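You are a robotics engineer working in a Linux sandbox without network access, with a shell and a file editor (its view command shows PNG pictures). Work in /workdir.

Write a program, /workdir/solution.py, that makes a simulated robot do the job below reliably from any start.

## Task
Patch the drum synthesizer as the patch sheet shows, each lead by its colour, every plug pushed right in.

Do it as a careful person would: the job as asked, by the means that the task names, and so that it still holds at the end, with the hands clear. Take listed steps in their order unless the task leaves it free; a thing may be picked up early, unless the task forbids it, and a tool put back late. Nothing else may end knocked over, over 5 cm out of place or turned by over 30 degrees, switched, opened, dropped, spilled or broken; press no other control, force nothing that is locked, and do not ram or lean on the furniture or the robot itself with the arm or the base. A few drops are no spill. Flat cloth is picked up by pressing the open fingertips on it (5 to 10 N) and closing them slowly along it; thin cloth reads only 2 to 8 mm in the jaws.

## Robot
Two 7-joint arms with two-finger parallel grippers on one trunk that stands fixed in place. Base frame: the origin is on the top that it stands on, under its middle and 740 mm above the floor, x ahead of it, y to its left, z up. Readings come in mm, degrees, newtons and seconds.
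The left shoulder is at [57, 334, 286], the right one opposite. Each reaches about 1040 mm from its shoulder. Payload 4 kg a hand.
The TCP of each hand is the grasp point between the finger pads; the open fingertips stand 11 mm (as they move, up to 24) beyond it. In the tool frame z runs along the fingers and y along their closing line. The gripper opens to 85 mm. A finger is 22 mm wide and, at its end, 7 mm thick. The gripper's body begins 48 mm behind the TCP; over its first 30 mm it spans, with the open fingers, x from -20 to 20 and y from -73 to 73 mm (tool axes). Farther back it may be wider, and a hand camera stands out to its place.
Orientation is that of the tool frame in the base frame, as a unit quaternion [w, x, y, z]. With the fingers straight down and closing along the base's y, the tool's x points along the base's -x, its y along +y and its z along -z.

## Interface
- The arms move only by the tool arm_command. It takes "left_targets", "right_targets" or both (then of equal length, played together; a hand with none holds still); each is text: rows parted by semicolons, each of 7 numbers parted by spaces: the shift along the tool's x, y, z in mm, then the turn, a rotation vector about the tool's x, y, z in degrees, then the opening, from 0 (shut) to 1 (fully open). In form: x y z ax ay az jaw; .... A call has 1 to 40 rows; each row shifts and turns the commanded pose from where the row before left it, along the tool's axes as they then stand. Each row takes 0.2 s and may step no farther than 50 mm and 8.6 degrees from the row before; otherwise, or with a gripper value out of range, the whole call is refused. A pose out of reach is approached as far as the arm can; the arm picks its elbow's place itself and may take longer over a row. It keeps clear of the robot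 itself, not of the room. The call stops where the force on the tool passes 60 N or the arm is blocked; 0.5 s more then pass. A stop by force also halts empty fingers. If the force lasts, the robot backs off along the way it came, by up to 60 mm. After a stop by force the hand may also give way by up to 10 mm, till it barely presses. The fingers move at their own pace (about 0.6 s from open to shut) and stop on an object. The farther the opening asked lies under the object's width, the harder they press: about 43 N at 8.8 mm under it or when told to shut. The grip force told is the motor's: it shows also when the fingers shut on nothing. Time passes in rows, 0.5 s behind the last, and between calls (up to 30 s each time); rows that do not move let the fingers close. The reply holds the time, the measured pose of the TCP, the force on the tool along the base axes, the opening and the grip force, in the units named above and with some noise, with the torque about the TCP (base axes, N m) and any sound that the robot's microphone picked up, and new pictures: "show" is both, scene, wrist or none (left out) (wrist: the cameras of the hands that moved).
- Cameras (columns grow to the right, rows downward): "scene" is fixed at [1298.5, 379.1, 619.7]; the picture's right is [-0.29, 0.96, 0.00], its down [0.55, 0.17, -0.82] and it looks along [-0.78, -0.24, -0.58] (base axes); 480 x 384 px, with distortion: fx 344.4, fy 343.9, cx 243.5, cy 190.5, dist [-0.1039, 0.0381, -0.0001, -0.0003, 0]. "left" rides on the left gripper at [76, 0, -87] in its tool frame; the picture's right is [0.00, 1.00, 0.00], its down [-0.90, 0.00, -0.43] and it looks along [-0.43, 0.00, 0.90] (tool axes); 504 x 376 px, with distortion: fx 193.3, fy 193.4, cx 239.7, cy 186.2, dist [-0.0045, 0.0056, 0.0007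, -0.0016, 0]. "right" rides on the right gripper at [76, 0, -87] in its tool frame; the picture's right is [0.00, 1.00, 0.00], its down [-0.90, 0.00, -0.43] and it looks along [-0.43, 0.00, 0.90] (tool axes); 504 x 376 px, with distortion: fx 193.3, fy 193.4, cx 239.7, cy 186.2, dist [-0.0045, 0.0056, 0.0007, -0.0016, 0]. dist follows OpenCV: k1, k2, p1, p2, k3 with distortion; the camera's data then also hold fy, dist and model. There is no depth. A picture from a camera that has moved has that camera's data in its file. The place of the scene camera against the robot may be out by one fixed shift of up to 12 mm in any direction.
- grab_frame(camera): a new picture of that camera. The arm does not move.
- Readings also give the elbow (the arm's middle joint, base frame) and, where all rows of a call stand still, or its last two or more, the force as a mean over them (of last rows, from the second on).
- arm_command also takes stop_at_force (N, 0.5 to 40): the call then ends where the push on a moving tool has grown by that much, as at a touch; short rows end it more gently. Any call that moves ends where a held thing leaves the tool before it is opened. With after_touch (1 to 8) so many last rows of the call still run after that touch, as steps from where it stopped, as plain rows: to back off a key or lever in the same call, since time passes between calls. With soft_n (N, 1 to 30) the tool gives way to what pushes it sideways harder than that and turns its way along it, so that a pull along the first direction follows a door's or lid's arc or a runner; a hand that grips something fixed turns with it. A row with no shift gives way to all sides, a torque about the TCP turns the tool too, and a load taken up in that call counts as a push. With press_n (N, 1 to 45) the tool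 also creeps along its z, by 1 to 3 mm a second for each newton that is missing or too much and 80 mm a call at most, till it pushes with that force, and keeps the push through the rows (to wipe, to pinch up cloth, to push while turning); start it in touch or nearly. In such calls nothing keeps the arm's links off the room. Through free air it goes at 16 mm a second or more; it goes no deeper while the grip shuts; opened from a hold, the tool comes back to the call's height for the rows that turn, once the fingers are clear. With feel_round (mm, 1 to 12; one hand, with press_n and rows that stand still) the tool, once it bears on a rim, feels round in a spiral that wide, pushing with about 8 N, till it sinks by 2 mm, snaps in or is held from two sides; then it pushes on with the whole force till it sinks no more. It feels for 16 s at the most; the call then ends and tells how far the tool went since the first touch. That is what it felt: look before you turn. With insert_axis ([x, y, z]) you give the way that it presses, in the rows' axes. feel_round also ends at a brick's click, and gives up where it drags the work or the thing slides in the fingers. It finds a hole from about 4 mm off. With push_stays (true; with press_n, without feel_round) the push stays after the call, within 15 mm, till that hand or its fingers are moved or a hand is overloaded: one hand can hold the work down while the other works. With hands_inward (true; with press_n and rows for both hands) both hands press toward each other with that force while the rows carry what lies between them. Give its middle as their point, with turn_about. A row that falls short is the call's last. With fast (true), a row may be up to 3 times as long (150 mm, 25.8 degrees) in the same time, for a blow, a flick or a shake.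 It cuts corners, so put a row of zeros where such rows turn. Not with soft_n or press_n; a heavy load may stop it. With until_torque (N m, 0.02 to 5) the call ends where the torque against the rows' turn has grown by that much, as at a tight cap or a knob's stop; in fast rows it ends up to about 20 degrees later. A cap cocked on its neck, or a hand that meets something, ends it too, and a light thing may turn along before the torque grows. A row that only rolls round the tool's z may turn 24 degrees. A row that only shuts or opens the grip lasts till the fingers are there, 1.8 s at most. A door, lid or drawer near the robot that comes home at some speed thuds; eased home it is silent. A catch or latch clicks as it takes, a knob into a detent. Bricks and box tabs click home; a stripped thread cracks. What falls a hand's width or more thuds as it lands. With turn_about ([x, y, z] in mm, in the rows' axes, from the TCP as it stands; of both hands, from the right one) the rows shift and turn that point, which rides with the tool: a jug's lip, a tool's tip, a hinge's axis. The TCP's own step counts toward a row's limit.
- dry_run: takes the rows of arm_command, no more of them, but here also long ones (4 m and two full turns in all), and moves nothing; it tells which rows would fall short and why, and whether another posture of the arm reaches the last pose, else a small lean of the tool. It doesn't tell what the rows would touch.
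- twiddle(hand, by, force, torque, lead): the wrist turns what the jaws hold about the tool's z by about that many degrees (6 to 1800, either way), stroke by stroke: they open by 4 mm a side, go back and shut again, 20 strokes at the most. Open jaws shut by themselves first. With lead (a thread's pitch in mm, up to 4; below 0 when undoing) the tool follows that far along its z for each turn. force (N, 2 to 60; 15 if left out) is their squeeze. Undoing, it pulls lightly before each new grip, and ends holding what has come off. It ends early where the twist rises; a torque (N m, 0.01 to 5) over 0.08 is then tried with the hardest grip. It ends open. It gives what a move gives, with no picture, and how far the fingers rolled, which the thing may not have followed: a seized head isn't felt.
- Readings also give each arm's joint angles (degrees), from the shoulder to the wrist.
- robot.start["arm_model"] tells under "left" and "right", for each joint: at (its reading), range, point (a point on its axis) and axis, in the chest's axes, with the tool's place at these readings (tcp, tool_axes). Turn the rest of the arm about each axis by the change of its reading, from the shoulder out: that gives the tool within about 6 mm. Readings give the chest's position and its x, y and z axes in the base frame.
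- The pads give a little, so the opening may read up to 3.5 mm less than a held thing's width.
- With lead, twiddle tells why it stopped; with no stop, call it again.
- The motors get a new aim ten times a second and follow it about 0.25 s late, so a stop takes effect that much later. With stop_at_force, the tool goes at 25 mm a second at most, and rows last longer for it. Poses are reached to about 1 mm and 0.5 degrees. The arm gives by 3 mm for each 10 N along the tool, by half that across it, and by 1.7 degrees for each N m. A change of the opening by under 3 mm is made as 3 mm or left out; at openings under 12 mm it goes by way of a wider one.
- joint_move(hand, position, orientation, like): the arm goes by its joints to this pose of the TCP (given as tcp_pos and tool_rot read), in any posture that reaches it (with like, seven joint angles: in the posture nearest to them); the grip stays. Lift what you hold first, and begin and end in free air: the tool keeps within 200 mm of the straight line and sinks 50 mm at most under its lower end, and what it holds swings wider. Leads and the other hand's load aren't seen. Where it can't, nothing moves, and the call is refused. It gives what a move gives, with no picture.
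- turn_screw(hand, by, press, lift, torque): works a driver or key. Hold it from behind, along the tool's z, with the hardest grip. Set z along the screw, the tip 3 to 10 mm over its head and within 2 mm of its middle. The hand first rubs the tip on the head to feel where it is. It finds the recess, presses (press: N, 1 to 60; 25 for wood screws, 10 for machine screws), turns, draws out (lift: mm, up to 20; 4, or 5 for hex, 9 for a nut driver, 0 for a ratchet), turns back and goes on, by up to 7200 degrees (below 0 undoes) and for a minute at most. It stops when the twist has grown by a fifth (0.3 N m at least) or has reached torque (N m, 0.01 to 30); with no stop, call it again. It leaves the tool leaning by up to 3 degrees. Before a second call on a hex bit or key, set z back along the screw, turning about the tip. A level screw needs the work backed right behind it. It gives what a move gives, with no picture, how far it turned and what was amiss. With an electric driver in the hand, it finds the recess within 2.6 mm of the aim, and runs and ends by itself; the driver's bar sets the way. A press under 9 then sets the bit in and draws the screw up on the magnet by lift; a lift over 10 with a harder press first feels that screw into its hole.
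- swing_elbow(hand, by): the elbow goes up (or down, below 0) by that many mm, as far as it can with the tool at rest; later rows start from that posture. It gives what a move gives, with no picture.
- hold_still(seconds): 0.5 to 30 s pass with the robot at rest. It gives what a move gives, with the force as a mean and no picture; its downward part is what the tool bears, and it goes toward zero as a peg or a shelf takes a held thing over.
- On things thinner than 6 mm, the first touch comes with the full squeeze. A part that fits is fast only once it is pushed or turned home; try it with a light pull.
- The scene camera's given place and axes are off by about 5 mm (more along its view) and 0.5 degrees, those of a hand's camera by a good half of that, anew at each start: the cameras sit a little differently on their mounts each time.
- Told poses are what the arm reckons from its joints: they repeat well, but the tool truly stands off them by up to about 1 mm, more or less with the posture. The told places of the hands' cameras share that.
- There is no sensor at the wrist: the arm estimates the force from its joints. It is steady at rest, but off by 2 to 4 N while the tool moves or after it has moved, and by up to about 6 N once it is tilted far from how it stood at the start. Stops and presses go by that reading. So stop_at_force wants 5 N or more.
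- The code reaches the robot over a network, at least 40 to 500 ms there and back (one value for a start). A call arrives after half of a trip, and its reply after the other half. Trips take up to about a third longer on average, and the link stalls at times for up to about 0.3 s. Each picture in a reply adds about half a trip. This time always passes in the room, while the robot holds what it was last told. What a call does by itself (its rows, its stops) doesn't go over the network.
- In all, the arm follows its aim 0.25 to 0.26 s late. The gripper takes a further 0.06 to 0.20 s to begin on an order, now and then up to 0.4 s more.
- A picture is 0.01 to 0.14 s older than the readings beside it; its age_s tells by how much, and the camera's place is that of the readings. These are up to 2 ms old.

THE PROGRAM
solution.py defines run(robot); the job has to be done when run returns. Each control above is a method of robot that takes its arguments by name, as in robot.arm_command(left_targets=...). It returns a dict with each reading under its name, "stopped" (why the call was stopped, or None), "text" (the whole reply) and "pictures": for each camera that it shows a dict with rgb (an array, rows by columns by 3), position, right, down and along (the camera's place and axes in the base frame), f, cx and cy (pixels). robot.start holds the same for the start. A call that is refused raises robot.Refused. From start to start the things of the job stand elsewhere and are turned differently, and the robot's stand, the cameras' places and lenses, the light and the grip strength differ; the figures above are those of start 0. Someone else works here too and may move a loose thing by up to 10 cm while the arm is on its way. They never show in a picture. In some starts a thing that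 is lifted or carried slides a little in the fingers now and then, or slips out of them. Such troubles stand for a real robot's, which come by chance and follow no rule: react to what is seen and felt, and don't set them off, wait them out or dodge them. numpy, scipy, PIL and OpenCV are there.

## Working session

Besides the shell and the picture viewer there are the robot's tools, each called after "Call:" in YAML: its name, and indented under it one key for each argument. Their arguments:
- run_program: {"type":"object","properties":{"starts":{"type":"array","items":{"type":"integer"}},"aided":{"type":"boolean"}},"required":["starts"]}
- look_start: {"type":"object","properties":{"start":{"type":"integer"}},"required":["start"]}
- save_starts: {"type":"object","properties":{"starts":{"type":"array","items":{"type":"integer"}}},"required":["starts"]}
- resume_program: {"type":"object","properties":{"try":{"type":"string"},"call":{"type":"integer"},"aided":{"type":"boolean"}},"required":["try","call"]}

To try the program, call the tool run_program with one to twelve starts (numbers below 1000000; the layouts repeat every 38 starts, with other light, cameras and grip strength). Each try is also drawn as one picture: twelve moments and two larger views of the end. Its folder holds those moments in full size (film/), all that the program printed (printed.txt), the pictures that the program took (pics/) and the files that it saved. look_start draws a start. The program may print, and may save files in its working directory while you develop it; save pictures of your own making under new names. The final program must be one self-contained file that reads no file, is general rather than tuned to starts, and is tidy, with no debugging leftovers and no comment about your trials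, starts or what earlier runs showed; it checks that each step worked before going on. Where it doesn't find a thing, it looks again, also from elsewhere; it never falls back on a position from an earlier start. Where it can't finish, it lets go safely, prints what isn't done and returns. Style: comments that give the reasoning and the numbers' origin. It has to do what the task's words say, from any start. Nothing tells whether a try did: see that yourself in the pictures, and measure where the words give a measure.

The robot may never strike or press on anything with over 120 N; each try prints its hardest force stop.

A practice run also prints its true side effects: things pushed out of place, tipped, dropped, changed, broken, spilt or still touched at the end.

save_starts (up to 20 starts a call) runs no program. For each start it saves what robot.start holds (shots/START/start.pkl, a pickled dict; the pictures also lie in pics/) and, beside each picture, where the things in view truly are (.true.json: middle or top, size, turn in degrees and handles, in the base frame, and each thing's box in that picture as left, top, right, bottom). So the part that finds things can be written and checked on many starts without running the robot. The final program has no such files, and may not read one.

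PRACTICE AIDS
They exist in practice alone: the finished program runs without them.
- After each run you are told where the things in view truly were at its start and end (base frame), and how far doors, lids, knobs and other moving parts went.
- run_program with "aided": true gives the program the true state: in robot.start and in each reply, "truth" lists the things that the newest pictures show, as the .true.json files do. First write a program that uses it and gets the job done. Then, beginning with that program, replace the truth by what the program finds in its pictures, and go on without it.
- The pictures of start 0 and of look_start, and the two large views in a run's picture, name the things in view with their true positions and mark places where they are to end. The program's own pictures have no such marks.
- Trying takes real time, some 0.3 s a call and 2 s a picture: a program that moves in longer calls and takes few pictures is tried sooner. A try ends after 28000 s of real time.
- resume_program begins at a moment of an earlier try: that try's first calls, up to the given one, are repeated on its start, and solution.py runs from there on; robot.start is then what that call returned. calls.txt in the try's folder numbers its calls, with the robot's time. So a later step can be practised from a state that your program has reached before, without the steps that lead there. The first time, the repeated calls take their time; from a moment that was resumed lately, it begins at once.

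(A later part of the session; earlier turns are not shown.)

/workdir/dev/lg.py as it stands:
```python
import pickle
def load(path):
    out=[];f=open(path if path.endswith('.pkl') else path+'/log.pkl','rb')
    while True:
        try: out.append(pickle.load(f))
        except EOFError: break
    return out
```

View /workdir/v/a.png

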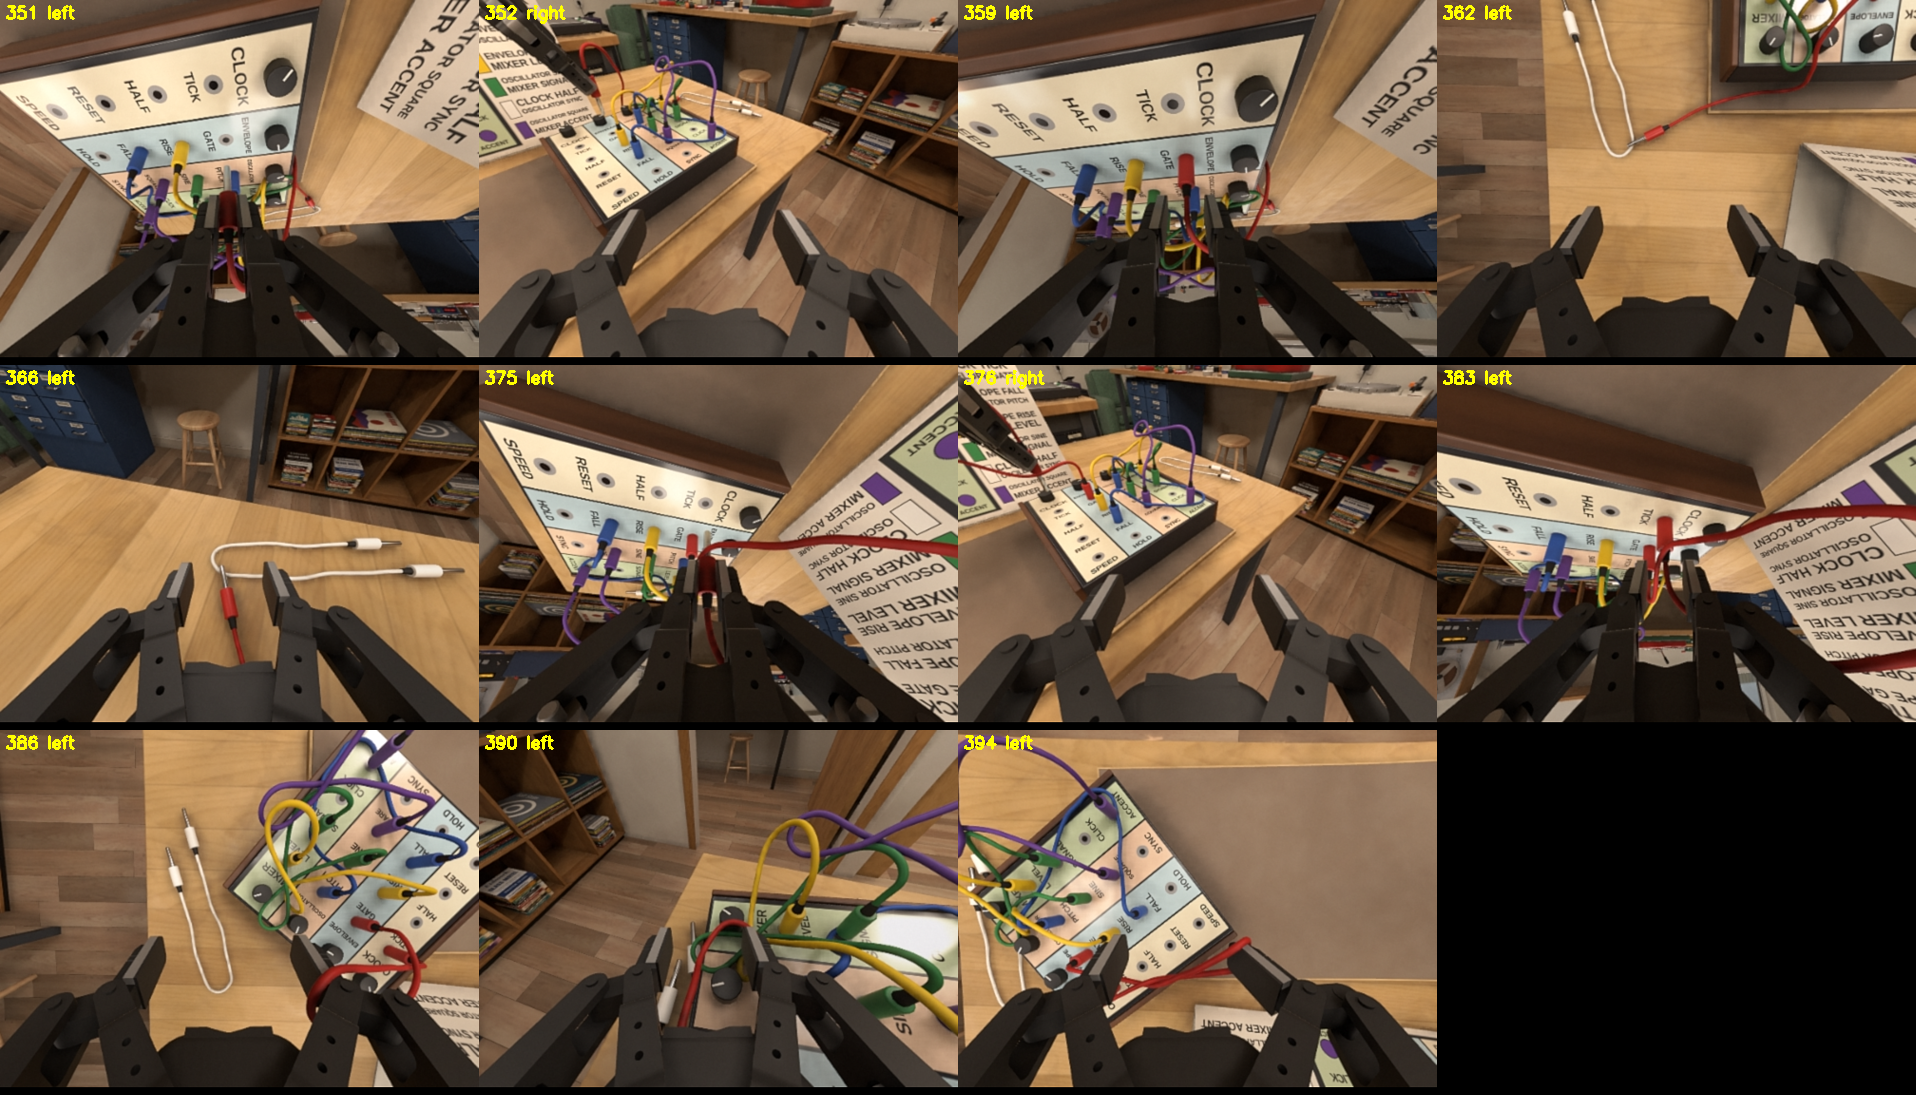

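```bash
cd /workdir && ls . src dev runs && wc -l src/*.py && cat b.sh && cat src/10_core.py src/20_arm.py
```

```text
.:
__pycache__
b.sh
dev
mont.py
pics
runs
shots
solution.py
src
start0
t1.py
t2.py
t3.py
t4.py
t5.py
tr.py
v

dev:
base0.py
calls.py
e1.py
e2.py
e3.py
e4.py
geo.py
lg.py
off.py
old_arm.py
pics.py
rec.py
s1.py
show.py
t_plug.py

runs:
003_start0
004_start0
005_start0
006_start0
007_start0
007_start10
007_start19
007_start4
008_start10
008_start19
008_start4
009_start0

src:
10_core.py
20_arm.py
30_panel.py
40_leads.py
50_room.py
60_job.py
  200 src/10_core.py
  119 src/20_arm.py
  246 src/30_panel.py
  207 src/40_leads.py
   84 src/50_room.py
  411 src/60_job.py
 1267 total
#!/bin/bash
# b.sh extra-files...: builds solution.py
cd /workdir; cat src/*.py "$@" > solution.py; python -m py_compile solution.py
import copy
import functools
import itertools
from collections import namedtuple

import cv2
import numpy as np
from scipy.optimize import least_squares, minimize
from scipy.spatial.transform import Rotation

UP = np.array([0.0, 0.0, 1.0])


class Trouble(Exception):
    """A step did not work; the caller may look again and retry."""


# ---------------------------------------------------------------------------
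# Geometry. Lengths are in mm and angles in degrees, in the base frame.
# ---------------------------------------------------------------------------

def unit(v):
    return v / np.linalg.norm(v, axis=-1, keepdims=True)


def heading(yaw):
    return np.array([np.cos(np.radians(yaw)), np.sin(np.radians(yaw)), 0.0])


def yaw_of(v):
    return np.degrees(np.arctan2(v[1], v[0]))


def wrap(angle):
    return (angle + 180.0) % 360.0 - 180.0


def turn(rotvec):
    return cv2.Rodrigues(np.radians(np.asarray(rotvec, float)))[0]


def turn_between(first, second):
    """Rotation vector from one attitude to another, in the axes of the first."""
    return np.degrees(Rotation.from_matrix(first.T @ second).as_rotvec())


def box_distance(points, low, high):
    """Signed distance from a box whose edges run along the points' axes."""
    d = np.maximum(np.subtract(low, points), np.subtract(points, high))
    return np.linalg.norm(np.maximum(d, 0), axis=-1) + np.minimum(d.max(-1), 0)


def segment_distance(points, a, b):
    t = np.clip((points - a) @ (b - a) / ((b - a) @ (b - a)), 0, 1)
    return np.linalg.norm(points - a - t[..., None] * (b - a), axis=-1)


class Pose(namedtuple('Pose', 'p yaw pitch')):
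    """A tool pose with a level closing line, which is all that this job needs.

    The hand's camera is on the side that yaw points to. At pitch 0 the fingers
    point down; a positive pitch swings them toward yaw, so the camera is on top.
    """

    @property
    def R(self):
        c, s = np.cos(np.radians(self.pitch)), np.sin(np.radians(self.pitch))
        h = heading(self.yaw)
        return np.column_stack([h * c + UP * s, (h[1], -h[0], 0.0), h * s - UP * c])

    def moved(self, by):
        return self._replace(p=self.p + by)

    def at_height(self, z):
        return self.moved(UP * (z - self.p[2]))

    def to_base(self, points):
        return self.p + np.asarray(points, float) @ self.R.T

    @staticmethod
    def placing(tool_point, place, yaw, pitch):
        """The pose that brings a point of the tool to a place."""
        return Pose(place - Pose(np.zeros(3), yaw, pitch).to_base(tool_point), yaw, pitch)


def trace(poses, step=40.0, swing=8.0):
    """Poses along straight legs, without the first, no more than a step apart."""
    out = []
    for a, b in zip(poses, poses[1:]):
        angle = np.hypot(b.yaw - a.yaw, b.pitch - a.pitch)
        n = int(np.ceil(max(np.linalg.norm(b.p - a.p) / step, angle / swing, 1)))
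        out += [Pose(*(x + (y - x) * k / n for x, y in zip(a, b))) for k in range(1, n + 1)]
    return out


# ---------------------------------------------------------------------------
# The hand's shape, in the tool frame, for clearances and for what it hides.
# ---------------------------------------------------------------------------

CAMERA = np.array([76.0, 0.0, -87.0])
HALF_FINGER = 11.0


def fingertip(opening):
    """How far the tips stand beyond the TCP: each swings on a link of 57.5 mm."""
    return np.sqrt(57.5 ** 2 - (opening / 2 - 5.5) ** 2) - 33.0


def hand_parts(opening):
    """The corners of convex parts, measured in pictures of one hand by the other."""
    y, z = opening / 2, fingertip(opening)
    knuckle = np.array([62.0, -87.0]) + np.array([-5.0, 21.0]) * (85 - opening) / 71
    finger = [
        (11, [(y, z), (y + 7, z), (y + 13, z - 9), (y, z - 38), (y + 13, z - 34)]),
        (13, [(y, z - 38), (y + 11, z - 28), (y + 31, z - 47), (y + 2, z - 51)]),
        (11, [(y + 20, z - 52), (y + 31, z - 47), knuckle + (7, 0), knuckle - (10, 10)]),
        (19, [(y + 1, z - 42), (y + 13, z - 42), (21, -80), (6, -80)])]
    parts = [np.array([(sx * half, sy * a, b) for sx in (-1, 1) for a, b in outline])
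             for half, outline in finger for sy in (-1, 1)]
    ring = np.array([heading(a) for a in range(0, 360, 45)])
    parts.append(np.array([(sx * a, sy * b, c) for sx in (-1, 1) for sy in (-1, 1)
                           for a, b, c in ((18, 20, -48), (20, 43, -78), (34, 32, -105))]))
    parts.append(np.vstack([ring * 40 + UP * -105, ring * 45 + UP * -200]))
    parts.append(np.vstack([ring * 45 + UP * -200, ring * 48 + UP * -340]))
    parts.append(np.array(list(itertools.product((35, 77), (-47, 47), (-166, -141)))))
    parts.append(np.array([(a, sy * 15, b) for sy in (-1, 1)
                           for a, b in ((88, -80), (62, -92), (74, -118), (100, -106))]))
    return parts


@functools.lru_cache(None)
def hand_points(opening):
    """Points on the parts' edges and diagonals, closer together than a plug is wide."""
    out = []
    for part in hand_parts(opening):
        for a, b in itertools.combinations(part, 2):
            out.append(np.linspace(a, b, int(np.linalg.norm(b - a) / (6 if a[2] > -150 else 30)) + 2))
    points = np.vstack(out)
    cells = np.round(points / np.clip(np.round(-points[:, 2:] / 12), 2, 14)).astype(int)
    return np.vstack([points[np.unique(cells, axis=0, return_index=True)[1]], *hand_parts(opening)])


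# ---------------------------------------------------------------------------
# Pictures
# ---------------------------------------------------------------------------

class View:
    """A picture with its camera's place, which calibration may correct."""

    def __init__(self, name, picture, gains=1):
        self.name, self.lens = name, picture
        self.rgb = np.asarray(picture['rgb'], np.float32) * gains
        self.told = (np.array(picture['position'], float),
                     np.array([picture[k] for k in ('right', 'down', 'along')], float))
        self.position, self.axes = self.told
        self.seen = np.ones(self.rgb.shape[:2], np.float32)

    def correct(self, mount):
        """Applies a shift and a turn, both given in the camera's own axes."""
        position, axes = self.told
        self.position, self.axes = position + mount[:3] @ axes, turn(mount[3:]).T @ axes

    def project(self, points):
        c = (np.asarray(points) - self.position) @ self.axes.T
        depth = np.maximum(c[..., 2], 1e-3)
        # Far outside the picture the lens polynomial would fold back into it.
        x, y = np.clip(c[..., 0] / depth, -2, 2), np.clip(c[..., 1] / depth, -2, 2)
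        k1, k2, p1, p2, k3 = self.lens['dist']
        r = x * x + y * y
        gain = 1 + r * (k1 + r * (k2 + r * k3))
        return np.stack([
            self.lens['cx'] + self.lens['f'] * (x * gain + 2 * p1 * x * y + p2 * (r + 2 * x * x)),
            self.lens['cy'] + self.lens['fy'] * (y * gain + 2 * p2 * x * y + p1 * (r + 2 * y * y))], -1)

    def rays(self, pixels):
        lens = self.lens
        matrix = np.array([[lens['f'], 0, lens['cx']], [0, lens['fy'], lens['cy']], [0, 0, 1]])
        xy = cv2.undistortPoints(np.asarray(pixels, float).reshape(-1, 1, 2), matrix,
                                 np.asarray(lens['dist'], float))[:, 0]
        return unit(np.column_stack([xy, np.ones(len(xy))]) @ self.axes)

    def sample(self, image, points):
        """An image's values at a 2-D array of points in the room; 0 outside it."""
        uv = self.project(points).astype(np.float32)
        return cv2.remap(image, uv[..., 0], uv[..., 1], cv2.INTER_LINEAR)

    def hide(self, parts):
        """Marks the pixels behind convex parts as telling nothing."""
        for part in parts:
            a, b = np.triu_indices(len(part), 1)
            points = np.vstack([part[a] + (part[b] - part[a]) * t for t in np.linspace(0, 1, 6)])
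            c = (points - self.position) @ self.axes.T
            points = points[(c[:, 2] > 8) & (np.abs(c[:, :2]).max(1) < 2 * c[:, 2])]
            if len(points) > 2:
                hull = cv2.convexHull(np.round(self.project(points) * 8).astype(np.int32))
                cv2.fillConvexPoly(self.seen, hull, 0.0, shift=3)


def plane_grid(origin, across, down, us, vs):
    return origin + np.asarray(us)[None, :, None] * across + np.asarray(vs)[:, None, None] * down


# ---------------------------------------------------------------------------
# The arms
# ---------------------------------------------------------------------------

FULL_OPENING = 85.0
STILL = np.zeros(6)


class Arm:
    """One arm: its readings, its moves and its camera."""

    def __init__(self, robot, name, readings):
        self.robot, self.name, self.readings = robot, name, readings
        second_joint = robot.start['arm_model'][name]['point'][1]
        self.shoulder = readings['chest position'] + second_joint @ np.array(readings['chest axes'])
        self.opening = min(self.width, FULL_OPENING)
        self.mount = np.zeros(6)
        self.gains = np.ones(3, np.float32)
        self.heard = ''

    def reading(self, what):
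        return np.array(self.readings[f'{self.name}_{what}'], float)

    @property
    def p(self):
        return self.reading('tcp_pos')

    @property
    def R(self):
        return Rotation.from_quat(self.reading('tool_rot'), scalar_first=True).as_matrix()

    @property
    def width(self):
        return float(self.reading('gripper_width'))

    @property
    def force(self):
        return self.reading('force')

    def outward(self, place):
        return yaw_of(place - self.shoulder)

    def unwound(self, pose):
        """The pose with its yaw counted within the last joint's range, whose
        middle lies where the camera is on the side away from the shoulder."""
        outward = self.outward(pose.p)
        return pose._replace(yaw=outward + wrap(pose.yaw - outward))

    @property
    def pose(self):
        R = self.R
        return self.unwound(Pose(self.p, yaw_of(R[:, 1]) + 90, np.degrees(np.arctan2(R[2, 0], -R[2, 2]))))

    def parts(self):
        return [self.p + part @ self.R.T for part in hand_parts(min(self.width, FULL_OPENING))]

    def targets(self, rows):
        jaw = self.opening / FULL_OPENING
        return {f'{self.name}_targets': ';'.join(' '.join(f'{v:.3f}' for v in (*row, jaw)) for row in rows)}

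    def rows_along(self, poses, step=48.0, swing=8.4):
        """Rows from here through the poses, a little under the interface's limits."""
        p, R, rows = self.p, self.R, []
        for pose in trace([self.pose, *map(self.unwound, poses)], step, swing):
            shift, rotation = pose.p - p, turn_between(R, pose.R)
            n = int(np.linalg.norm(rotation) / (swing + 0.1)) + 1
            for _ in range(n):
                rows.append(np.r_[shift @ R, rotation] / n)
                R = R @ turn(rotation / n)
            p = pose.p
        return rows

    def reaches(self, *poses):
        """Whether the arm could follow this path from where it is."""
        rows = self.rows_along(poses, step=250.0, swing=25.0)
        return 'fall short' not in self.robot.dry_run(**self.targets(rows[:40]))['text']

    def call(self, rows, **options):
        """Sends rows; tells why the call stopped, if it did."""
        self.heard = ''
        for first in range(0, len(rows), 40):
            self.readings.update(self.robot.arm_command(**self.targets(rows[first:first + 40]), **options))
            lines = self.readings['text'].splitlines()
            self.heard += ' '.join(line for line in lines if line.startswith('heard'))
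            why = self.readings['stopped'] or next((line for line in lines if 'out of reach' in line), None)
            if why:
                return why
        return None

    def go(self, *poses, step=48.0, **options):
        """Moves through poses and comes to rest, or raises why it didn't."""
        why = self.call(self.rows_along(poses, step) + [STILL], **options)
        if why:
            raise Trouble(why)

    def set_fingers(self, opening):
        self.opening = opening
        self.call([STILL])

    def unfold(self, pose):
        """Goes by the joints to a pose, with the elbow up and no joint near its end."""
        outward = self.outward(pose.p)
        like = [-outward, 35, 0, 75, 0, 60, wrap(outward - pose.yaw)]
        try:
            self.readings.update(self.robot.joint_move(
                hand=self.name, position=pose.p.tolist(), like=[float(angle) for angle in like],
                orientation=Rotation.from_matrix(pose.R).as_quat(scalar_first=True).tolist()))
        except self.robot.Refused:
            return False
        return np.linalg.norm(self.p - pose.p) < 10

    def picture(self):
        reply = self.robot.grab_frame(camera=self.name)
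        view = View(self.name, reply['pictures'][self.name], self.gains)
        view.correct(self.mount)
        view.hide(self.parts())
        return view
```

```bash
cd /workdir && cat src/30_panel.py src/40_leads.py
```

```text
# ---------------------------------------------------------------------------
# The synthesizer and its patch sheet. Both carry the same drawing; its sizes
# were measured in calibrated pictures. On the drawing u runs to the right and
# v to the front, from the first jack of the first module.
# ---------------------------------------------------------------------------

JACK_PITCH = np.array([56.0, 46.0])
JACKS = list(itertools.product(range(4), range(4)))     # (module, row)
KNOB_V = -47.0
PANEL_Z = 61.0                                          # a 50 mm case on an 11 mm board
BOARD_Z = 11.0
DRAWING_MIDDLE = np.array([84.0, 48.0])
MODULE_COLOURS = np.array([(238, 220, 178), (172, 190, 190), (235, 186, 146), (186, 196, 138)], np.float32)
MOUNT_ERROR = np.repeat([2.0, 0.3], 3)                  # as the interface tells them
POSTURE_ERROR = np.repeat([0.6, 0.12], 3)
SHEET_SCALE = 1.08
SHEET_LEAN = 30.0
SHEET_EDGES = ((-48.0, -114.0), (378.0, 191.0))         # an A3 page, in mm from its first jack


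def drawing(u, v, frame):
    """The panel's coloured modules, jacks and knobs inside a frame of one colour."""
    module = np.clip(np.round(u / JACK_PITCH[0]), 0, 3)
    row = np.clip(np.round(v / JACK_PITCH[1]), 0, 3)
    du = u - module * JACK_PITCH[0]
    image = MODULE_COLOURS[module.astype(int)]
    image[np.hypot(du, v - row * JACK_PITCH[1]) < 5.5] = 70
    image[np.hypot(du, v - KNOB_V) < 10.5] = 50
    off = np.maximum(np.abs(u - DRAWING_MIDDLE[0]) - 112, np.abs(v - DRAWING_MIDDLE[1]) - 116)
    image[off > 0] = 50
    image[off > 6] = frame
    return image, (off < 11).astype(np.float32)


def tints(rgb):
    """Log brightness and two log colour ratios: a cast only shifts these."""
    r, g, b = np.moveaxis(np.log(rgb + 12.0), -1, 0)
    return np.stack([(r + g + b) / 6, (r - b) * 2, (g - (r + b) / 2) * 4], -1).astype(np.float32)


def likeness(image, template, mask):
    """Normalised correlation of a masked colour template at every place."""
    n = mask.sum()
    template = (template - np.tensordot(mask, template, 2) / n) * mask[..., None]
    power = cv2.matchTemplate((image * image).sum(2), mask, cv2.TM_CCORR)
    for channel in cv2.split(image):
        power -= cv2.matchTemplate(channel, mask, cv2.TM_CCORR) ** 2 / n
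    match = cv2.matchTemplate(image, template.astype(np.float32), cv2.TM_CCORR)
    return match / np.sqrt(np.maximum(power, n * 0.02) * (template ** 2).sum())


def peak(scores):
    """The highest value and its column and row, to a fraction of a cell."""
    j, i = np.unravel_index(scores.argmax(), scores.shape)
    place = np.array([i, j], float)
    for k, line in enumerate((scores[j, max(i - 1, 0):i + 2], scores[max(j - 1, 0):j + 2, i])):
        if len(line) == 3:
            place[k] += (line[0] - line[2]) / (2 * (line[0] + line[2] - 2 * line[1]) - 1e-9)
    return scores[j, i], place


class Panel:
    """Where the synthesizer stands."""

    def __init__(self, origin, yaw):
        self.origin, self.yaw = np.array(origin, float), yaw
        self.right, self.front = heading(yaw), heading(yaw - 90)

    def place(self, u, v, z=None):
        p = self.origin + u * self.right + v * self.front
        return p if z is None else np.array([p[0], p[1], z])

    def jack(self, jack):
        return self.place(*JACK_PITCH * jack)

    def grid(self, us, vs):
        return plane_grid(self.origin, self.right, self.front, us, vs)

    def local(self, points):
        """Points as u, v and the height over the table."""
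        return (points - self.origin * (1, 1, 0)) @ np.array([self.right, self.front, UP]).T

    @property
    def middle(self):
        return self.place(*DRAWING_MIDDLE)


def search_panel(view, middle, reach, yaws, cell):
    """Looks for the panel in a top view of its plane; gives a score and a Panel."""
    n = int(175 / cell)
    span = np.arange(-int(reach / cell) - n, int(reach / cell) + n + 1) * cell
    grid = plane_grid(np.array([*middle[:2], PANEL_Z]), heading(0), heading(90), span, span)
    image = tints(view.sample(view.rgb, grid))
    seen = view.sample(view.seen, grid) > 0.5
    if not seen.any():
        return 0.0, None
    image[~seen] = image[seen].mean(0)
    offsets = plane_grid(np.zeros(3), heading(0), heading(90), *[np.arange(-n, n + 1) * cell] * 2)
    best = 0.0, None
    for yaw in yaws:
        right, front = heading(yaw), heading(yaw - 90)
        template, mask = drawing(offsets @ right + DRAWING_MIDDLE[0], offsets @ front + DRAWING_MIDDLE[1], 50)
        score, place = peak(likeness(image, tints(cv2.GaussianBlur(template, (0, 0), 0.8)), mask))
        if score > best[0]:
            centre = grid[n, n] + np.r_[place * cell, 0]
            best = score, Panel(centre - DRAWING_MIDDLE[0] * right - DRAWING_MIDDLE[1] * front, yaw)
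    return best


def spot_jacks(view, panel, reach):
    """The pixels of the empty jacks that lie within reach of where they should."""
    cell, half = 0.5, 10.0
    span = np.arange(-half - reach, half + reach + cell / 2, cell)
    grey = view.rgb.mean(2)
    found = {}
    for jack in JACKS:
        centre = panel.jack(jack)
        grid = plane_grid(centre, panel.right, panel.front, span, span)
        n = int(round(reach / cell))
        if view.sample(view.seen, grid[n:-n, n:-n]).min() < 0.5:
            continue
        # A 7 mm hole in a grey 15 mm ring, blurred as the camera's pixels blur it.
        r = np.hypot(*np.meshgrid(span[n:-n], span[n:-n]))
        ring = np.select([r < 3.5, r < 7.5], [0.0, 0.55], 1.0).astype(np.float32)
        pixels = view.project([centre, centre + panel.right, centre + panel.front])
        blur = np.clip(0.8 / cell / np.linalg.norm(pixels[1:] - pixels[0], axis=1), 0.7, 6)
        ring = cv2.GaussianBlur(ring, (0, 0), blur[0], sigmaY=blur[1])
        score, place = peak(cv2.matchTemplate(view.sample(grey, grid), ring, cv2.TM_CCOEFF_NORMED))
        du, dv = place * cell - reach
        if score > 0.85 and max(abs(du), abs(dv)) < reach - cell:
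            found[jack] = view.project(centre + du * panel.right + dv * panel.front)
    return found


def jack_misses(view, panel, jacks):
    """In units of the 0.25 pixels to which a jack is found."""
    return (view.project([panel.jack(j) for j in jacks]) - list(jacks.values())).ravel() / 0.25


def adjust(panel, views, names, reach):
    """Fits the panel's pose and the cameras' mounts to the jacks seen in views.

    Each view may be off a little by itself, since the arm stands off its told
    pose. Gives the panel, the mounts and the rms miss in pixels.
    """
    sightings = [(view, spot_jacks(view, panel, reach)) for view in views]
    sightings = [(view, jacks) for view, jacks in sightings if len(jacks) >= 4]
    if len(sightings) < 2:
        raise Trouble('the jacks were seen in too few pictures')
    spread = np.r_[np.tile(MOUNT_ERROR, len(names)), np.tile(POSTURE_ERROR, len(sightings))]

    def unpack(x):
        errors = x[3:].reshape(-1, 6)
        return Panel((x[0], x[1], PANEL_Z), x[2]), dict(zip(names, errors)), errors[len(names):]

    def misses(x):
        trial, mounts, postures = unpack(x)
        for (view, _), posture in zip(sightings, postures):
            view.correct(mounts[view.name] + posture)
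        return np.concatenate([jack_misses(view, trial, jacks) for view, jacks in sightings] + [x[3:] / spread])

    x = least_squares(misses, np.r_[panel.origin[:2], panel.yaw, spread * 0], loss='soft_l1').x
    return *unpack(x)[:2], 0.25 * np.sqrt(np.mean(misses(x)[:-len(spread)] ** 2))


def register(view, panel, mount):
    """Corrects one view by the jacks that it shows, if it shows enough."""
    jacks = spot_jacks(view, panel, 3.5)

    def misses(posture):
        view.correct(mount + posture)
        return np.r_[jack_misses(view, panel, jacks), posture / POSTURE_ERROR]

    if len(jacks) >= 3:
        view.correct(mount + least_squares(misses, np.zeros(6), loss='soft_l1').x)


def white_balance(views, face):
    """The gains that give the modules on the panel or the sheet their own colours.
    Glare only adds light, so the darker half of the samples is used."""
    steps = np.arange(4)
    grid = face.grid(np.add.outer(steps * JACK_PITCH[0], (-18, 18)).ravel(), steps * JACK_PITCH[1])
    ratios = np.vstack([(view.sample(view.rgb, grid) / np.repeat(MODULE_COLOURS, 2, 0))
                        [view.sample(view.seen, grid) > 0.5] for view in views])
    if len(ratios) < 8:
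        return np.ones(3, np.float32)
    level = ratios.mean(1)
    return (1 / np.median(ratios[level <= np.median(level)], 0)).astype(np.float32)


class Sheet:
    """Where the patch sheet stands: its first jack, its turn and its lean."""

    def __init__(self, origin, yaw, lean):
        self.origin, self.yaw, self.lean = np.array(origin, float), yaw, lean
        self.right = heading(yaw)
        self.down = heading(yaw - 90) * np.sin(np.radians(lean)) - UP * np.cos(np.radians(lean))
        self.normal = np.cross(self.down, self.right)

    def grid(self, us, vs):
        return plane_grid(self.origin, self.right * SHEET_SCALE, self.down * SHEET_SCALE, us, vs)

    @property
    def corners(self):
        return plane_grid(self.origin, self.right, self.down, *zip(*SHEET_EDGES)).reshape(-1, 3)

    def distance(self, points):
        """From the page, and from the stand that fills the wedge behind it."""
        (left, top), (right, bottom) = SHEET_EDGES
        local = (points - self.origin) @ np.array([self.right, self.down, self.normal]).T
        depth = 5 + np.clip(local[..., 1] - top, 0, None) * np.tan(np.radians(self.lean))
        local[..., 2] = np.where(local[..., 2] < 0, np.minimum(local[..., 2] + depth, 0), local[..., 2])
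        return box_distance(local, (left, top, -1), (right, bottom + 20, 1))


def search_sheet(view, panel):
    """Looks for the sheet, which stands on the table behind the synthesizer."""
    cell = 4.0
    us, vs = np.arange(-44, 213, cell), np.arange(-80, 177, cell)
    template, mask = drawing(*np.meshgrid(us, vs), (225, 205, 185))
    template = tints(cv2.GaussianBlur(template, (0, 0), 0.8))
    # The dots, which differ from patch to patch, are left out of the match.
    for jack in JACKS:
        mask[np.hypot(*np.meshgrid(us - jack[0] * JACK_PITCH[0], vs - jack[1] * JACK_PITCH[1])) < 13] = 0
    image = tints(view.rgb)
    best = 0.0, None
    wide, tall = np.arange(-500, 400, cell), np.arange(-120, 217, cell)
    height = SHEET_EDGES[1][1] * np.cos(np.radians(SHEET_LEAN))
    for swing, v in itertools.product(range(-24, 25, 4), range(-400, -150, 15)):
        sheet = Sheet(panel.place(-200, v, height), panel.yaw + swing, SHEET_LEAN)
        score, place = peak(likeness(view.sample(image, sheet.grid(wide, tall)), template, mask))
        if score > best[0]:
            du, dv = place * cell + (wide[0] - us[0], tall[0] - vs[0])
            best = score, Sheet(sheet.grid([du], [dv])[0, 0], sheet.yaw, sheet.lean)
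    if best[1] is None:
        return best

    def unlike(x):
        return -likeness(view.sample(image, Sheet(x[:3], *x[3:]).grid(us, vs)), template, mask)[0, 0]

    x = np.r_[best[1].origin, best[1].yaw, best[1].lean]
    fit = minimize(unlike, x, method='Nelder-Mead', options=dict(
        initial_simplex=np.vstack([x, x + np.diag([6, 6, 6, 3, 3])]), xatol=0.2, fatol=1e-4))
    return -fit.fun, Sheet(fit.x[:3], *fit.x[3:])


# ---------------------------------------------------------------------------
# The leads. A plug is a chrome pin, a coloured barrel and a black strain
# relief; sizes and colours were measured in calibrated, balanced pictures.
# ---------------------------------------------------------------------------

PIN, BARREL, RELIEF = 30.0, 28.0, 10.0
PIN_RADIUS, RADIUS, RELIEF_RADIUS = 3.1, 7.0, 4.4
LEAD_COLOURS = {'red': (200, 45, 40), 'blue': (50, 80, 150), 'yellow': (240, 195, 45),
                'green': (55, 125, 55), 'purple': (110, 55, 150), 'white': (235, 228, 212)}
WOOD, DARK_WOOD, BOARD_COLOUR = (180, 135, 80), (90, 50, 30), (120, 97, 78)


class Plug(namedtuple('Plug', 'middle axis')):
    """The middle of the barrel and the direction of the pin."""

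    @property
    def tip(self):
        return self.middle + self.axis * (BARREL / 2 + PIN)

    @property
    def tail(self):
        return self.middle - self.axis * (BARREL / 2 + RELIEF)

    def in_tool(self, p, R):
        return Plug((self.middle - p) @ R, self.axis @ R)

    def in_base(self, p, R):
        return Plug(p + R @ self.middle, R @ self.axis)

    def distance(self, points):
        end = self.axis * (BARREL / 2 - RADIUS / 2)
        return np.minimum(segment_distance(points, self.middle - end, self.middle + end) - RADIUS,
                          segment_distance(points, self.tail, self.tip) - PIN_RADIUS)


def hue(rgb):
    """Two log colour ratios, which shade hardly changes."""
    return tints(np.asarray(rgb, np.float32))[..., 1:] / np.float32((2, 3))


def ramp(value, none, full):
    return np.clip((value - none) / (full - none), 0, 1)


def colourness(rgb, colour):
    """From 0 to 1, how much nearer each pixel is to a lead's colour than to any other."""
    rivals = [value for name, value in LEAD_COLOURS.items() if name != colour] + [WOOD, DARK_WOOD]
    if colour != 'white':
        rivals += [BOARD_COLOUR, *MODULE_COLOURS]
    hues = hue(rgb)
    own, *others = [np.linalg.norm(hues - hue(value), axis=-1) for value in [LEAD_COLOURS[colour]] + rivals]
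    share = ramp(np.min(others, 0) - own, -0.3, 0.3)
    return share * ramp(rgb.mean(-1), 90, 160) if colour == 'white' else share


def darkness(rgb):
    return ramp(rgb.max(-1), 120, 60)


def read_patch(view, sheet):
    """The two jacks of each colour, from the dots on the sheet's drawing."""
    span = np.arange(-7.0, 7.5)
    disc = np.hypot(*np.meshgrid(span, span)) <= 7
    rgb = view.rgb * white_balance([view], sheet)
    patch = {}
    for jack in JACKS:
        grid = sheet.grid(span + jack[0] * JACK_PITCH[0], span + jack[1] * JACK_PITCH[1])
        if view.sample(view.seen, grid).min() < 0.5:
            raise Trouble('a part of the sheet is hidden')
        # Another lead's line may cross a dot, but covers less than half of it.
        dot = view.sample(rgb, grid)
        share, colour = max((colourness(dot, colour)[disc].mean(), colour) for colour in LEAD_COLOURS)
        if share > (0.7 if colour == 'white' else 0.4):
            patch.setdefault(colour, []).append(jack)
    if not patch or any(len(jacks) != 2 for jacks in patch.values()):
        raise Trouble('the dots on the sheet do not pair up')
    return patch


def plug_layers(view, colour):
    """A picture prepared for plug_evidence: its tints, how much a pixel or one
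    beside it has the colour, how dark it is, and whether it is seen."""
    own = cv2.dilate(colourness(view.rgb, colour), np.ones((3, 3)))
    return np.dstack([np.log(view.rgb + 25), view.seen]), np.dstack([own, darkness(view.rgb), view.seen])


def plug_evidence(view, layers, middles, axes):
    """How well a picture bears out each of many plug poses, feature by feature.

    Points just inside and outside the outline should differ, the barrel should
    have its colour and the relief should be dark. Each feature counts above 0
    where it is there, below 0 where it is not, and 0 where it is hidden.
    """
    sight = middles - view.position
    pixel = np.linalg.norm(sight, axis=1)[:, None, None] / view.lens['f']
    sight = unit(sight)
    side = unit(np.cross(axes, sight))
    ahead = np.cross(sight, side)                       # along the axis as the picture shows it
    near = np.cross(axes, side)

    def at(along, across):
        along, across = (a.ravel()[:, None] for a in np.broadcast_arrays(along, across))
        return middles[:, None] + along * axes[:, None] + across * side[:, None]

    def edge(points, outward, coloured):
        inner, outer = (view.sample(layers[0], points + outward[:, None] * pixel * k) for k in (-0.9, 0.9))
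        step = inner[..., :3] - outer[..., :3]
        # A change of colour tells more than one of brightness, which shadows make too.
        step = np.linalg.norm(step - 0.6 * step.mean(-1, keepdims=True), axis=-1)
        weight = 0.25 + 0.75 * view.sample(layers[1], points)[..., 0] if coloured else 1.0
        return np.mean((weight * step / (step + 0.18) - 0.25) * inner[..., 3] * outer[..., 3], 1)

    half, both = BARREL / 2, np.array([[-1.0], [1.0]])
    angles = np.radians(np.linspace(-45, 45, 5))[:, None]
    arc = np.sin(angles) * side[:, None] + np.cos(angles) * near[:, None]
    features = []
    for sign, neck in ((-1, RELIEF_RADIUS), (1, PIN_RADIUS)):
        # On an end that faces the camera, the colour goes on to the pin or relief.
        rim = np.where(sign * np.sum(axes * sight, 1) < 0, neck, RADIUS)[:, None, None]
        features += [
            edge(at(np.linspace(2 - half, half - 2, 9), sign * RADIUS), sign * side, True),
            edge(at(sign * half, 0) + arc * rim, sign * ahead, True),
            edge(at(half + np.linspace(3, PIN - 4, 9), sign * PIN_RADIUS), sign * side, False)]
    fill = view.sample(layers[1], at(np.linspace(3 - half, half - 3, 6), both * 3.5))
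    relief = view.sample(layers[1], at(-half - np.linspace(4, RELIEF - 2, 3), both))
    return np.array(features + [np.mean((fill[..., 0] - 0.6) * fill[..., 2], 1),
                                np.mean((relief[..., 1] - 0.6) * relief[..., 2], 1)])


def fit_plug(views, colour, guess, frame, spread):
    """The plug near a guess that the views bear out best, and the evidence in each.

    frame holds three directions: along the guess, and two across it. spread
    tells how far the guess may be off along them (mm), and how far it may point
    off toward the last two (degrees). Ever narrower clouds of poses are tried,
    each drawn round the best of the one before.
    """
    layers = [plug_layers(view, colour) for view in views]
    spread, random = np.array(spread, float), np.random.default_rng(0)

    def plugs(x):
        return guess.middle + x[:, :3] @ frame, unit(guess.axis + np.radians(x[:, 3:]) @ frame[1:])

    def evidence(x):
        return np.array([plug_evidence(view, layer, *plugs(x)) for view, layer in zip(views, layers)])

    mean, cover = np.zeros(5), np.diag(spread ** 2)
    for count in (1500, 600, 400, 300, 300, 200, 200, 200, 200):
        x = random.multivariate_normal(mean, cover, count)
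        scores = evidence(x).sum((0, 1)) - 0.02 * np.sum((x / spread) ** 2, 1)
        best = x[np.argsort(scores)[-30:]]
        mean, cover = best.mean(0), 1.3 * np.cov(best.T) + 0.1 * cover
    middles, axes = plugs(mean[None])
    return Plug(middles[0], axes[0]), evidence(mean[None])[..., 0]


def convincing(evidence):
    """A plug in clear view scores 2 to 3; a cord, a print or a shadow under 1.2."""
    return evidence.sum() > 1.3 and evidence[-2] > 0.1


def level_frame(plug):
    """Along a plug, level across it, and up across it."""
    side = unit(np.cross(UP, plug.axis))
    return np.array([plug.axis, side, np.cross(plug.axis, side)])


def search_plugs(view, colour, ground):
    """The lying plugs of a colour in one picture, best first.

    A filter shaped like a plug is run over a top view, which is laid on the
    heights that ground gives. Its peaks are then put to the test of fit_plug.
    """
    cell = 2.0
    span = np.arange(-150, 151) * cell
    grid = plane_grid(view.position * (1, 1, 0), heading(0), heading(90), span, span)
    grid[..., 2] = ground(grid) + RADIUS
    seen = view.sample(view.seen, grid)
    own = view.sample(colourness(view.rgb, colour), grid) * seen
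    dark = view.sample(darkness(view.rgb), grid) * seen
    offsets = plane_grid(np.zeros(3), heading(0), heading(90), *[np.arange(-22, 23) * cell] * 2)

    def area(yaw, first, last, inner, outer):
        along, across = offsets @ heading(yaw), np.abs(offsets @ heading(yaw + 90))
        mask = (along >= first) & (along <= last) & (across >= inner) & (across <= outer)
        return mask.astype(np.float32) / mask.sum()

    yaws, half, scores = np.arange(0, 360, 10), BARREL / 2, []
    for yaw in yaws:
        barrel = area(yaw, 2 - half, half - 2, 0, RADIUS - 1.5)
        flanks = area(yaw, -half, half, RADIUS + 2, RADIUS + 7)
        relief = area(yaw, -half - RELIEF + 1, -half - 2, 0, 2.5)
        pin = area(yaw, half + 2, half + 20, 0, 2.5)
        cord = area(yaw, -half - RELIEF - 16, -half - RELIEF - 2, 0, 2)
        scores.append(cv2.filter2D(own, -1, barrel - 0.7 * flanks - 0.3 * relief + 0.3 * cord)
                      + cv2.filter2D(dark, -1, 0.5 * relief - 0.25 * pin - 0.25 * flanks))
    score, direction = np.max(scores, 0), yaws[np.argmax(scores, 0)]
    peaks = np.argwhere((score == cv2.dilate(score, np.ones((7, 7)))) & (score > 0.7))
    found = []
    for peak_cell in sorted(map(tuple, peaks), key=lambda at: -score[at])[:6]:
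        guess = Plug(grid[peak_cell], heading(direction[peak_cell]))
        plug, evidence = fit_plug([view], colour, guess, level_frame(guess), (2, 2, 1.5, 5, 3))
        if convincing(evidence[0]) and all(np.linalg.norm(plug.middle - other.middle) > 10 for _, other in found):
            found.append((evidence.sum(), plug))
    return [plug for _, plug in sorted(found, key=lambda entry: -entry[0])]
```

```bash
cd /workdir && cat src/50_room.py dev/rec.py dev/off.py
```

```text
# ---------------------------------------------------------------------------
# What the hand has to keep clear of, and the poses that follow from it
# ---------------------------------------------------------------------------

CASE = ((-40.0, -73.0, 0.0), (208.0, 168.0, PANEL_Z + 1))       # u, v, height
BOARD = ((-373.0, -109.0, -20.0), (225.0, 202.0, BOARD_Z))
KNOBS = ((-12.0, KNOB_V - 12, 0.0), (180.0, KNOB_V + 12, PANEL_Z + 17))
GRIP_OPENING = 26.0                 # leaves 6 mm on each side of the barrel
BITE = 6.3                          # how far the fingers reach below a lying plug's axis


class Room:
    """The synthesizer, the sheet, and the plugs as they were last seen."""

    def __init__(self, panel):
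        self.panel, self.sheet = panel, None
        self.seated = {}            # jack: colour
        self.lying = {}             # colour: plugs

    def standing(self, jack):
        return Plug(self.panel.jack(jack) + UP * BARREL / 2, -UP)

    def block(self, box):
        return np.array([self.panel.place(*corner) for corner in itertools.product(*zip(*box))])

    def ground(self, points):
        flat = self.panel.local(points) * (1, 1, 0)
        return np.select([box_distance(flat, *box) <= 0 for box in (CASE, BOARD)], [PANEL_Z, BOARD_Z], 0.0)

    def gap(self, points, besides=None):
        """The least distance from the points to anything, less a margin for how
        well its place is known. The fingers may all but touch the ground."""
        local = self.panel.local(points)
        gaps = [box_distance(local, *CASE) - 3, box_distance(local, *KNOBS) - 6,
                np.linalg.norm(points[:, :2], axis=1) - 90]             # the robot's trunk
        if min(local[:, 2].min(), box_distance(local, *BOARD).min()) < -0.5:
            return -1.0
        if self.sheet:
            gaps.append(self.sheet.distance(points) - 25)
        low = points[points[:, 2] < PANEL_Z + 60]
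        plugs = [*map(self.standing, self.seated), *itertools.chain(*self.lying.values())]
        if len(low):
            gaps += [plug.distance(low) - 1 for plug in plugs
                     if besides is None or np.linalg.norm(plug.middle - besides.middle) > 12]
        return min(gap.min() for gap in gaps)

    def clearance(self, poses, opening, besides=None):
        return min(self.gap(pose.to_base(hand_points(opening)), besides) for pose in poses)

    def cord_clearance(self, pose):
        """From the cords, which leave the seated plugs straight up for some 40 mm."""
        points = pose.to_base(hand_points(GRIP_OPENING))
        tails = [self.standing(jack).tail for jack in self.seated]
        return min([segment_distance(points, tail, tail + UP * 40).min() for tail in tails] + [15.0])


class Grasp(namedtuple('Grasp', 'lean skew flipped')):
    """A way to take a plug by its barrel.

    The hand leans back over the cord, so that it need not lie flat when the
    plug is upright; flipped, it leans over the pin. A skew swings the hand away
    from a wall, and the closing pads then turn the plug into line with them.
    """

    def pose(self, plug):
        sign = -1 if self.flipped else 1
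        ahead = sign * plug.axis @ turn(UP * self.skew).T
        up = level_frame(Plug(plug.middle, ahead))[2]
        # The finger's upper corner stays 6 mm short of the barrel's front.
        back = min(2 * HALF_FINGER * np.cos(np.radians(self.lean)) - BARREL / 2 + 6, HALF_FINGER)
        return Pose.placing((-HALF_FINGER, 0, fingertip(2 * RADIUS)), plug.middle - back * ahead - BITE * up,
                            yaw_of(ahead), self.lean + np.degrees(np.arcsin(ahead[2])))

    def held(self):
        """The plug in the tool frame, once the fingers have shut."""
        plug, pose = Plug(np.zeros(3), heading(0)), self._replace(skew=0).pose(Plug(np.zeros(3), heading(0)))
        return plug.in_tool(pose.p, pose.R)


def upright(held, tip, yaw):
    """The pose that holds a plug pin down, with its tip at a place."""
    return Pose.placing(held.tip, tip, yaw, np.degrees(np.arctan2(held.axis[2], held.axis[0])) - 90)


import pickle as _pk, time as _tm, traceback as _tb
_R=[None]
def note(*a):
    def f(x):
        if isinstance(x,(float,np.floating)): return '%.2f'%x
        return str(x).replace('array','').replace('\n',' ').replace('np.float64','')
    r=_R[0];print('#%d'%r.n if r else '',*[f(x) for x in a],flush=True)
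class _Rec:
    def __init__(s,robot):
        s._r=robot;s.start=robot.start;s.Refused=robot.Refused;s._f=open('log.pkl','wb');s._put('start',{},robot.start);s.n=0;_R[0]=s
    def _put(s,n,k,r): _pk.dump((n,k,r),s._f);s._f.flush()
    def __getattr__(s,n):
        f=getattr(s._r,n)
        def g(**k):
            s.n+=1
            try: r=f(**k)
            except s.Refused as e: s._put(n,k,{'refused':str(e)});raise
            s._put(n,k,r);return r
        return g
_run=run
def run(robot):
    np.set_printoptions(precision=1,suppress=True,linewidth=250)
    import sys,io
    out=sys.stdout;sys.stdout=open('notes.txt','w')
    t=_tm.time();c=_tm.process_time()
    try: _run(_Rec(robot))
    finally:
        sys.stdout.close();sys.stdout=out;lines=open('notes.txt').read().splitlines()
        print(sum('TROUBLE' in l for l in lines),'troubles;',' / '.join(l for l in lines if not l.startswith('#'))[-400:],'; real %.0f cpu %.0f'%(_tm.time()-t,_tm.process_time()-c))
"""offline helpers"""
import sys,glob,pickle,json,numpy as np
sys.path.insert(0,'/workdir/dev')
from lg import load
src=''.join(open(f).read() for f in sorted(glob.glob('/workdir/src/*.py')))
open('/tmp/lib_sol.py','w').write(src)
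exec(compile(src,'/tmp/lib_sol.py','exec'))
np.set_printoptions(precision=1,suppress=True,linewidth=170)
class Fake:
    class Refused(Exception): pass
    def __init__(s,start): s.start=start
def shot(n): return pickle.load(open(f'/workdir/shots/{n}/start.pkl','rb'))
def views_of(run):
    """(view, reply) for each picture of a log, hand hidden"""
    L=load(run);rd=dict(L[0][2]);arms={n:Arm(Fake(L[0][2]),n,rd) for n in ('left','right')};out=[]
    for i,(n,k,r) in enumerate(L):
        if n=='dry_run' or 'refused' in r: continue
        rd.update(r)
        if n=='grab_frame':
            v=View(k['camera'],r['pictures'][k['camera']]);v.call=i;v.truth=r.get('truth');v.rd=dict(rd)
            if k['camera'] in arms: v.hide(arms[k['camera']].parts())
            out.append(v)
    return L[0][2],out
def survey(run,n=None):
    st,V=views_of(run)
    sc,panel=search_panel(View('scene',st['pictures']['scene']),(500,0),600,range(0,360,5),4)
    sc,panel=search_panel(V[0],panel.middle,50,panel.yaw+np.arange(-8,8.1,1),2)
    U=[v for v in V[:n] if v.name!='scene']
    for reach in (7,3.5): panel,m,rms=adjust(panel,U,['left','right'],reach)
    for name in m:
        W=[v for v in U if v.name==name]
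        if not W: continue
        g=white_balance(W,panel)
        for v in V:
            if v.name==name: v.correct(m[name]);v.rgb=v.rgb*g;v.mount=m[name];v.gains=g
    return st,V,panel,m,rms
```

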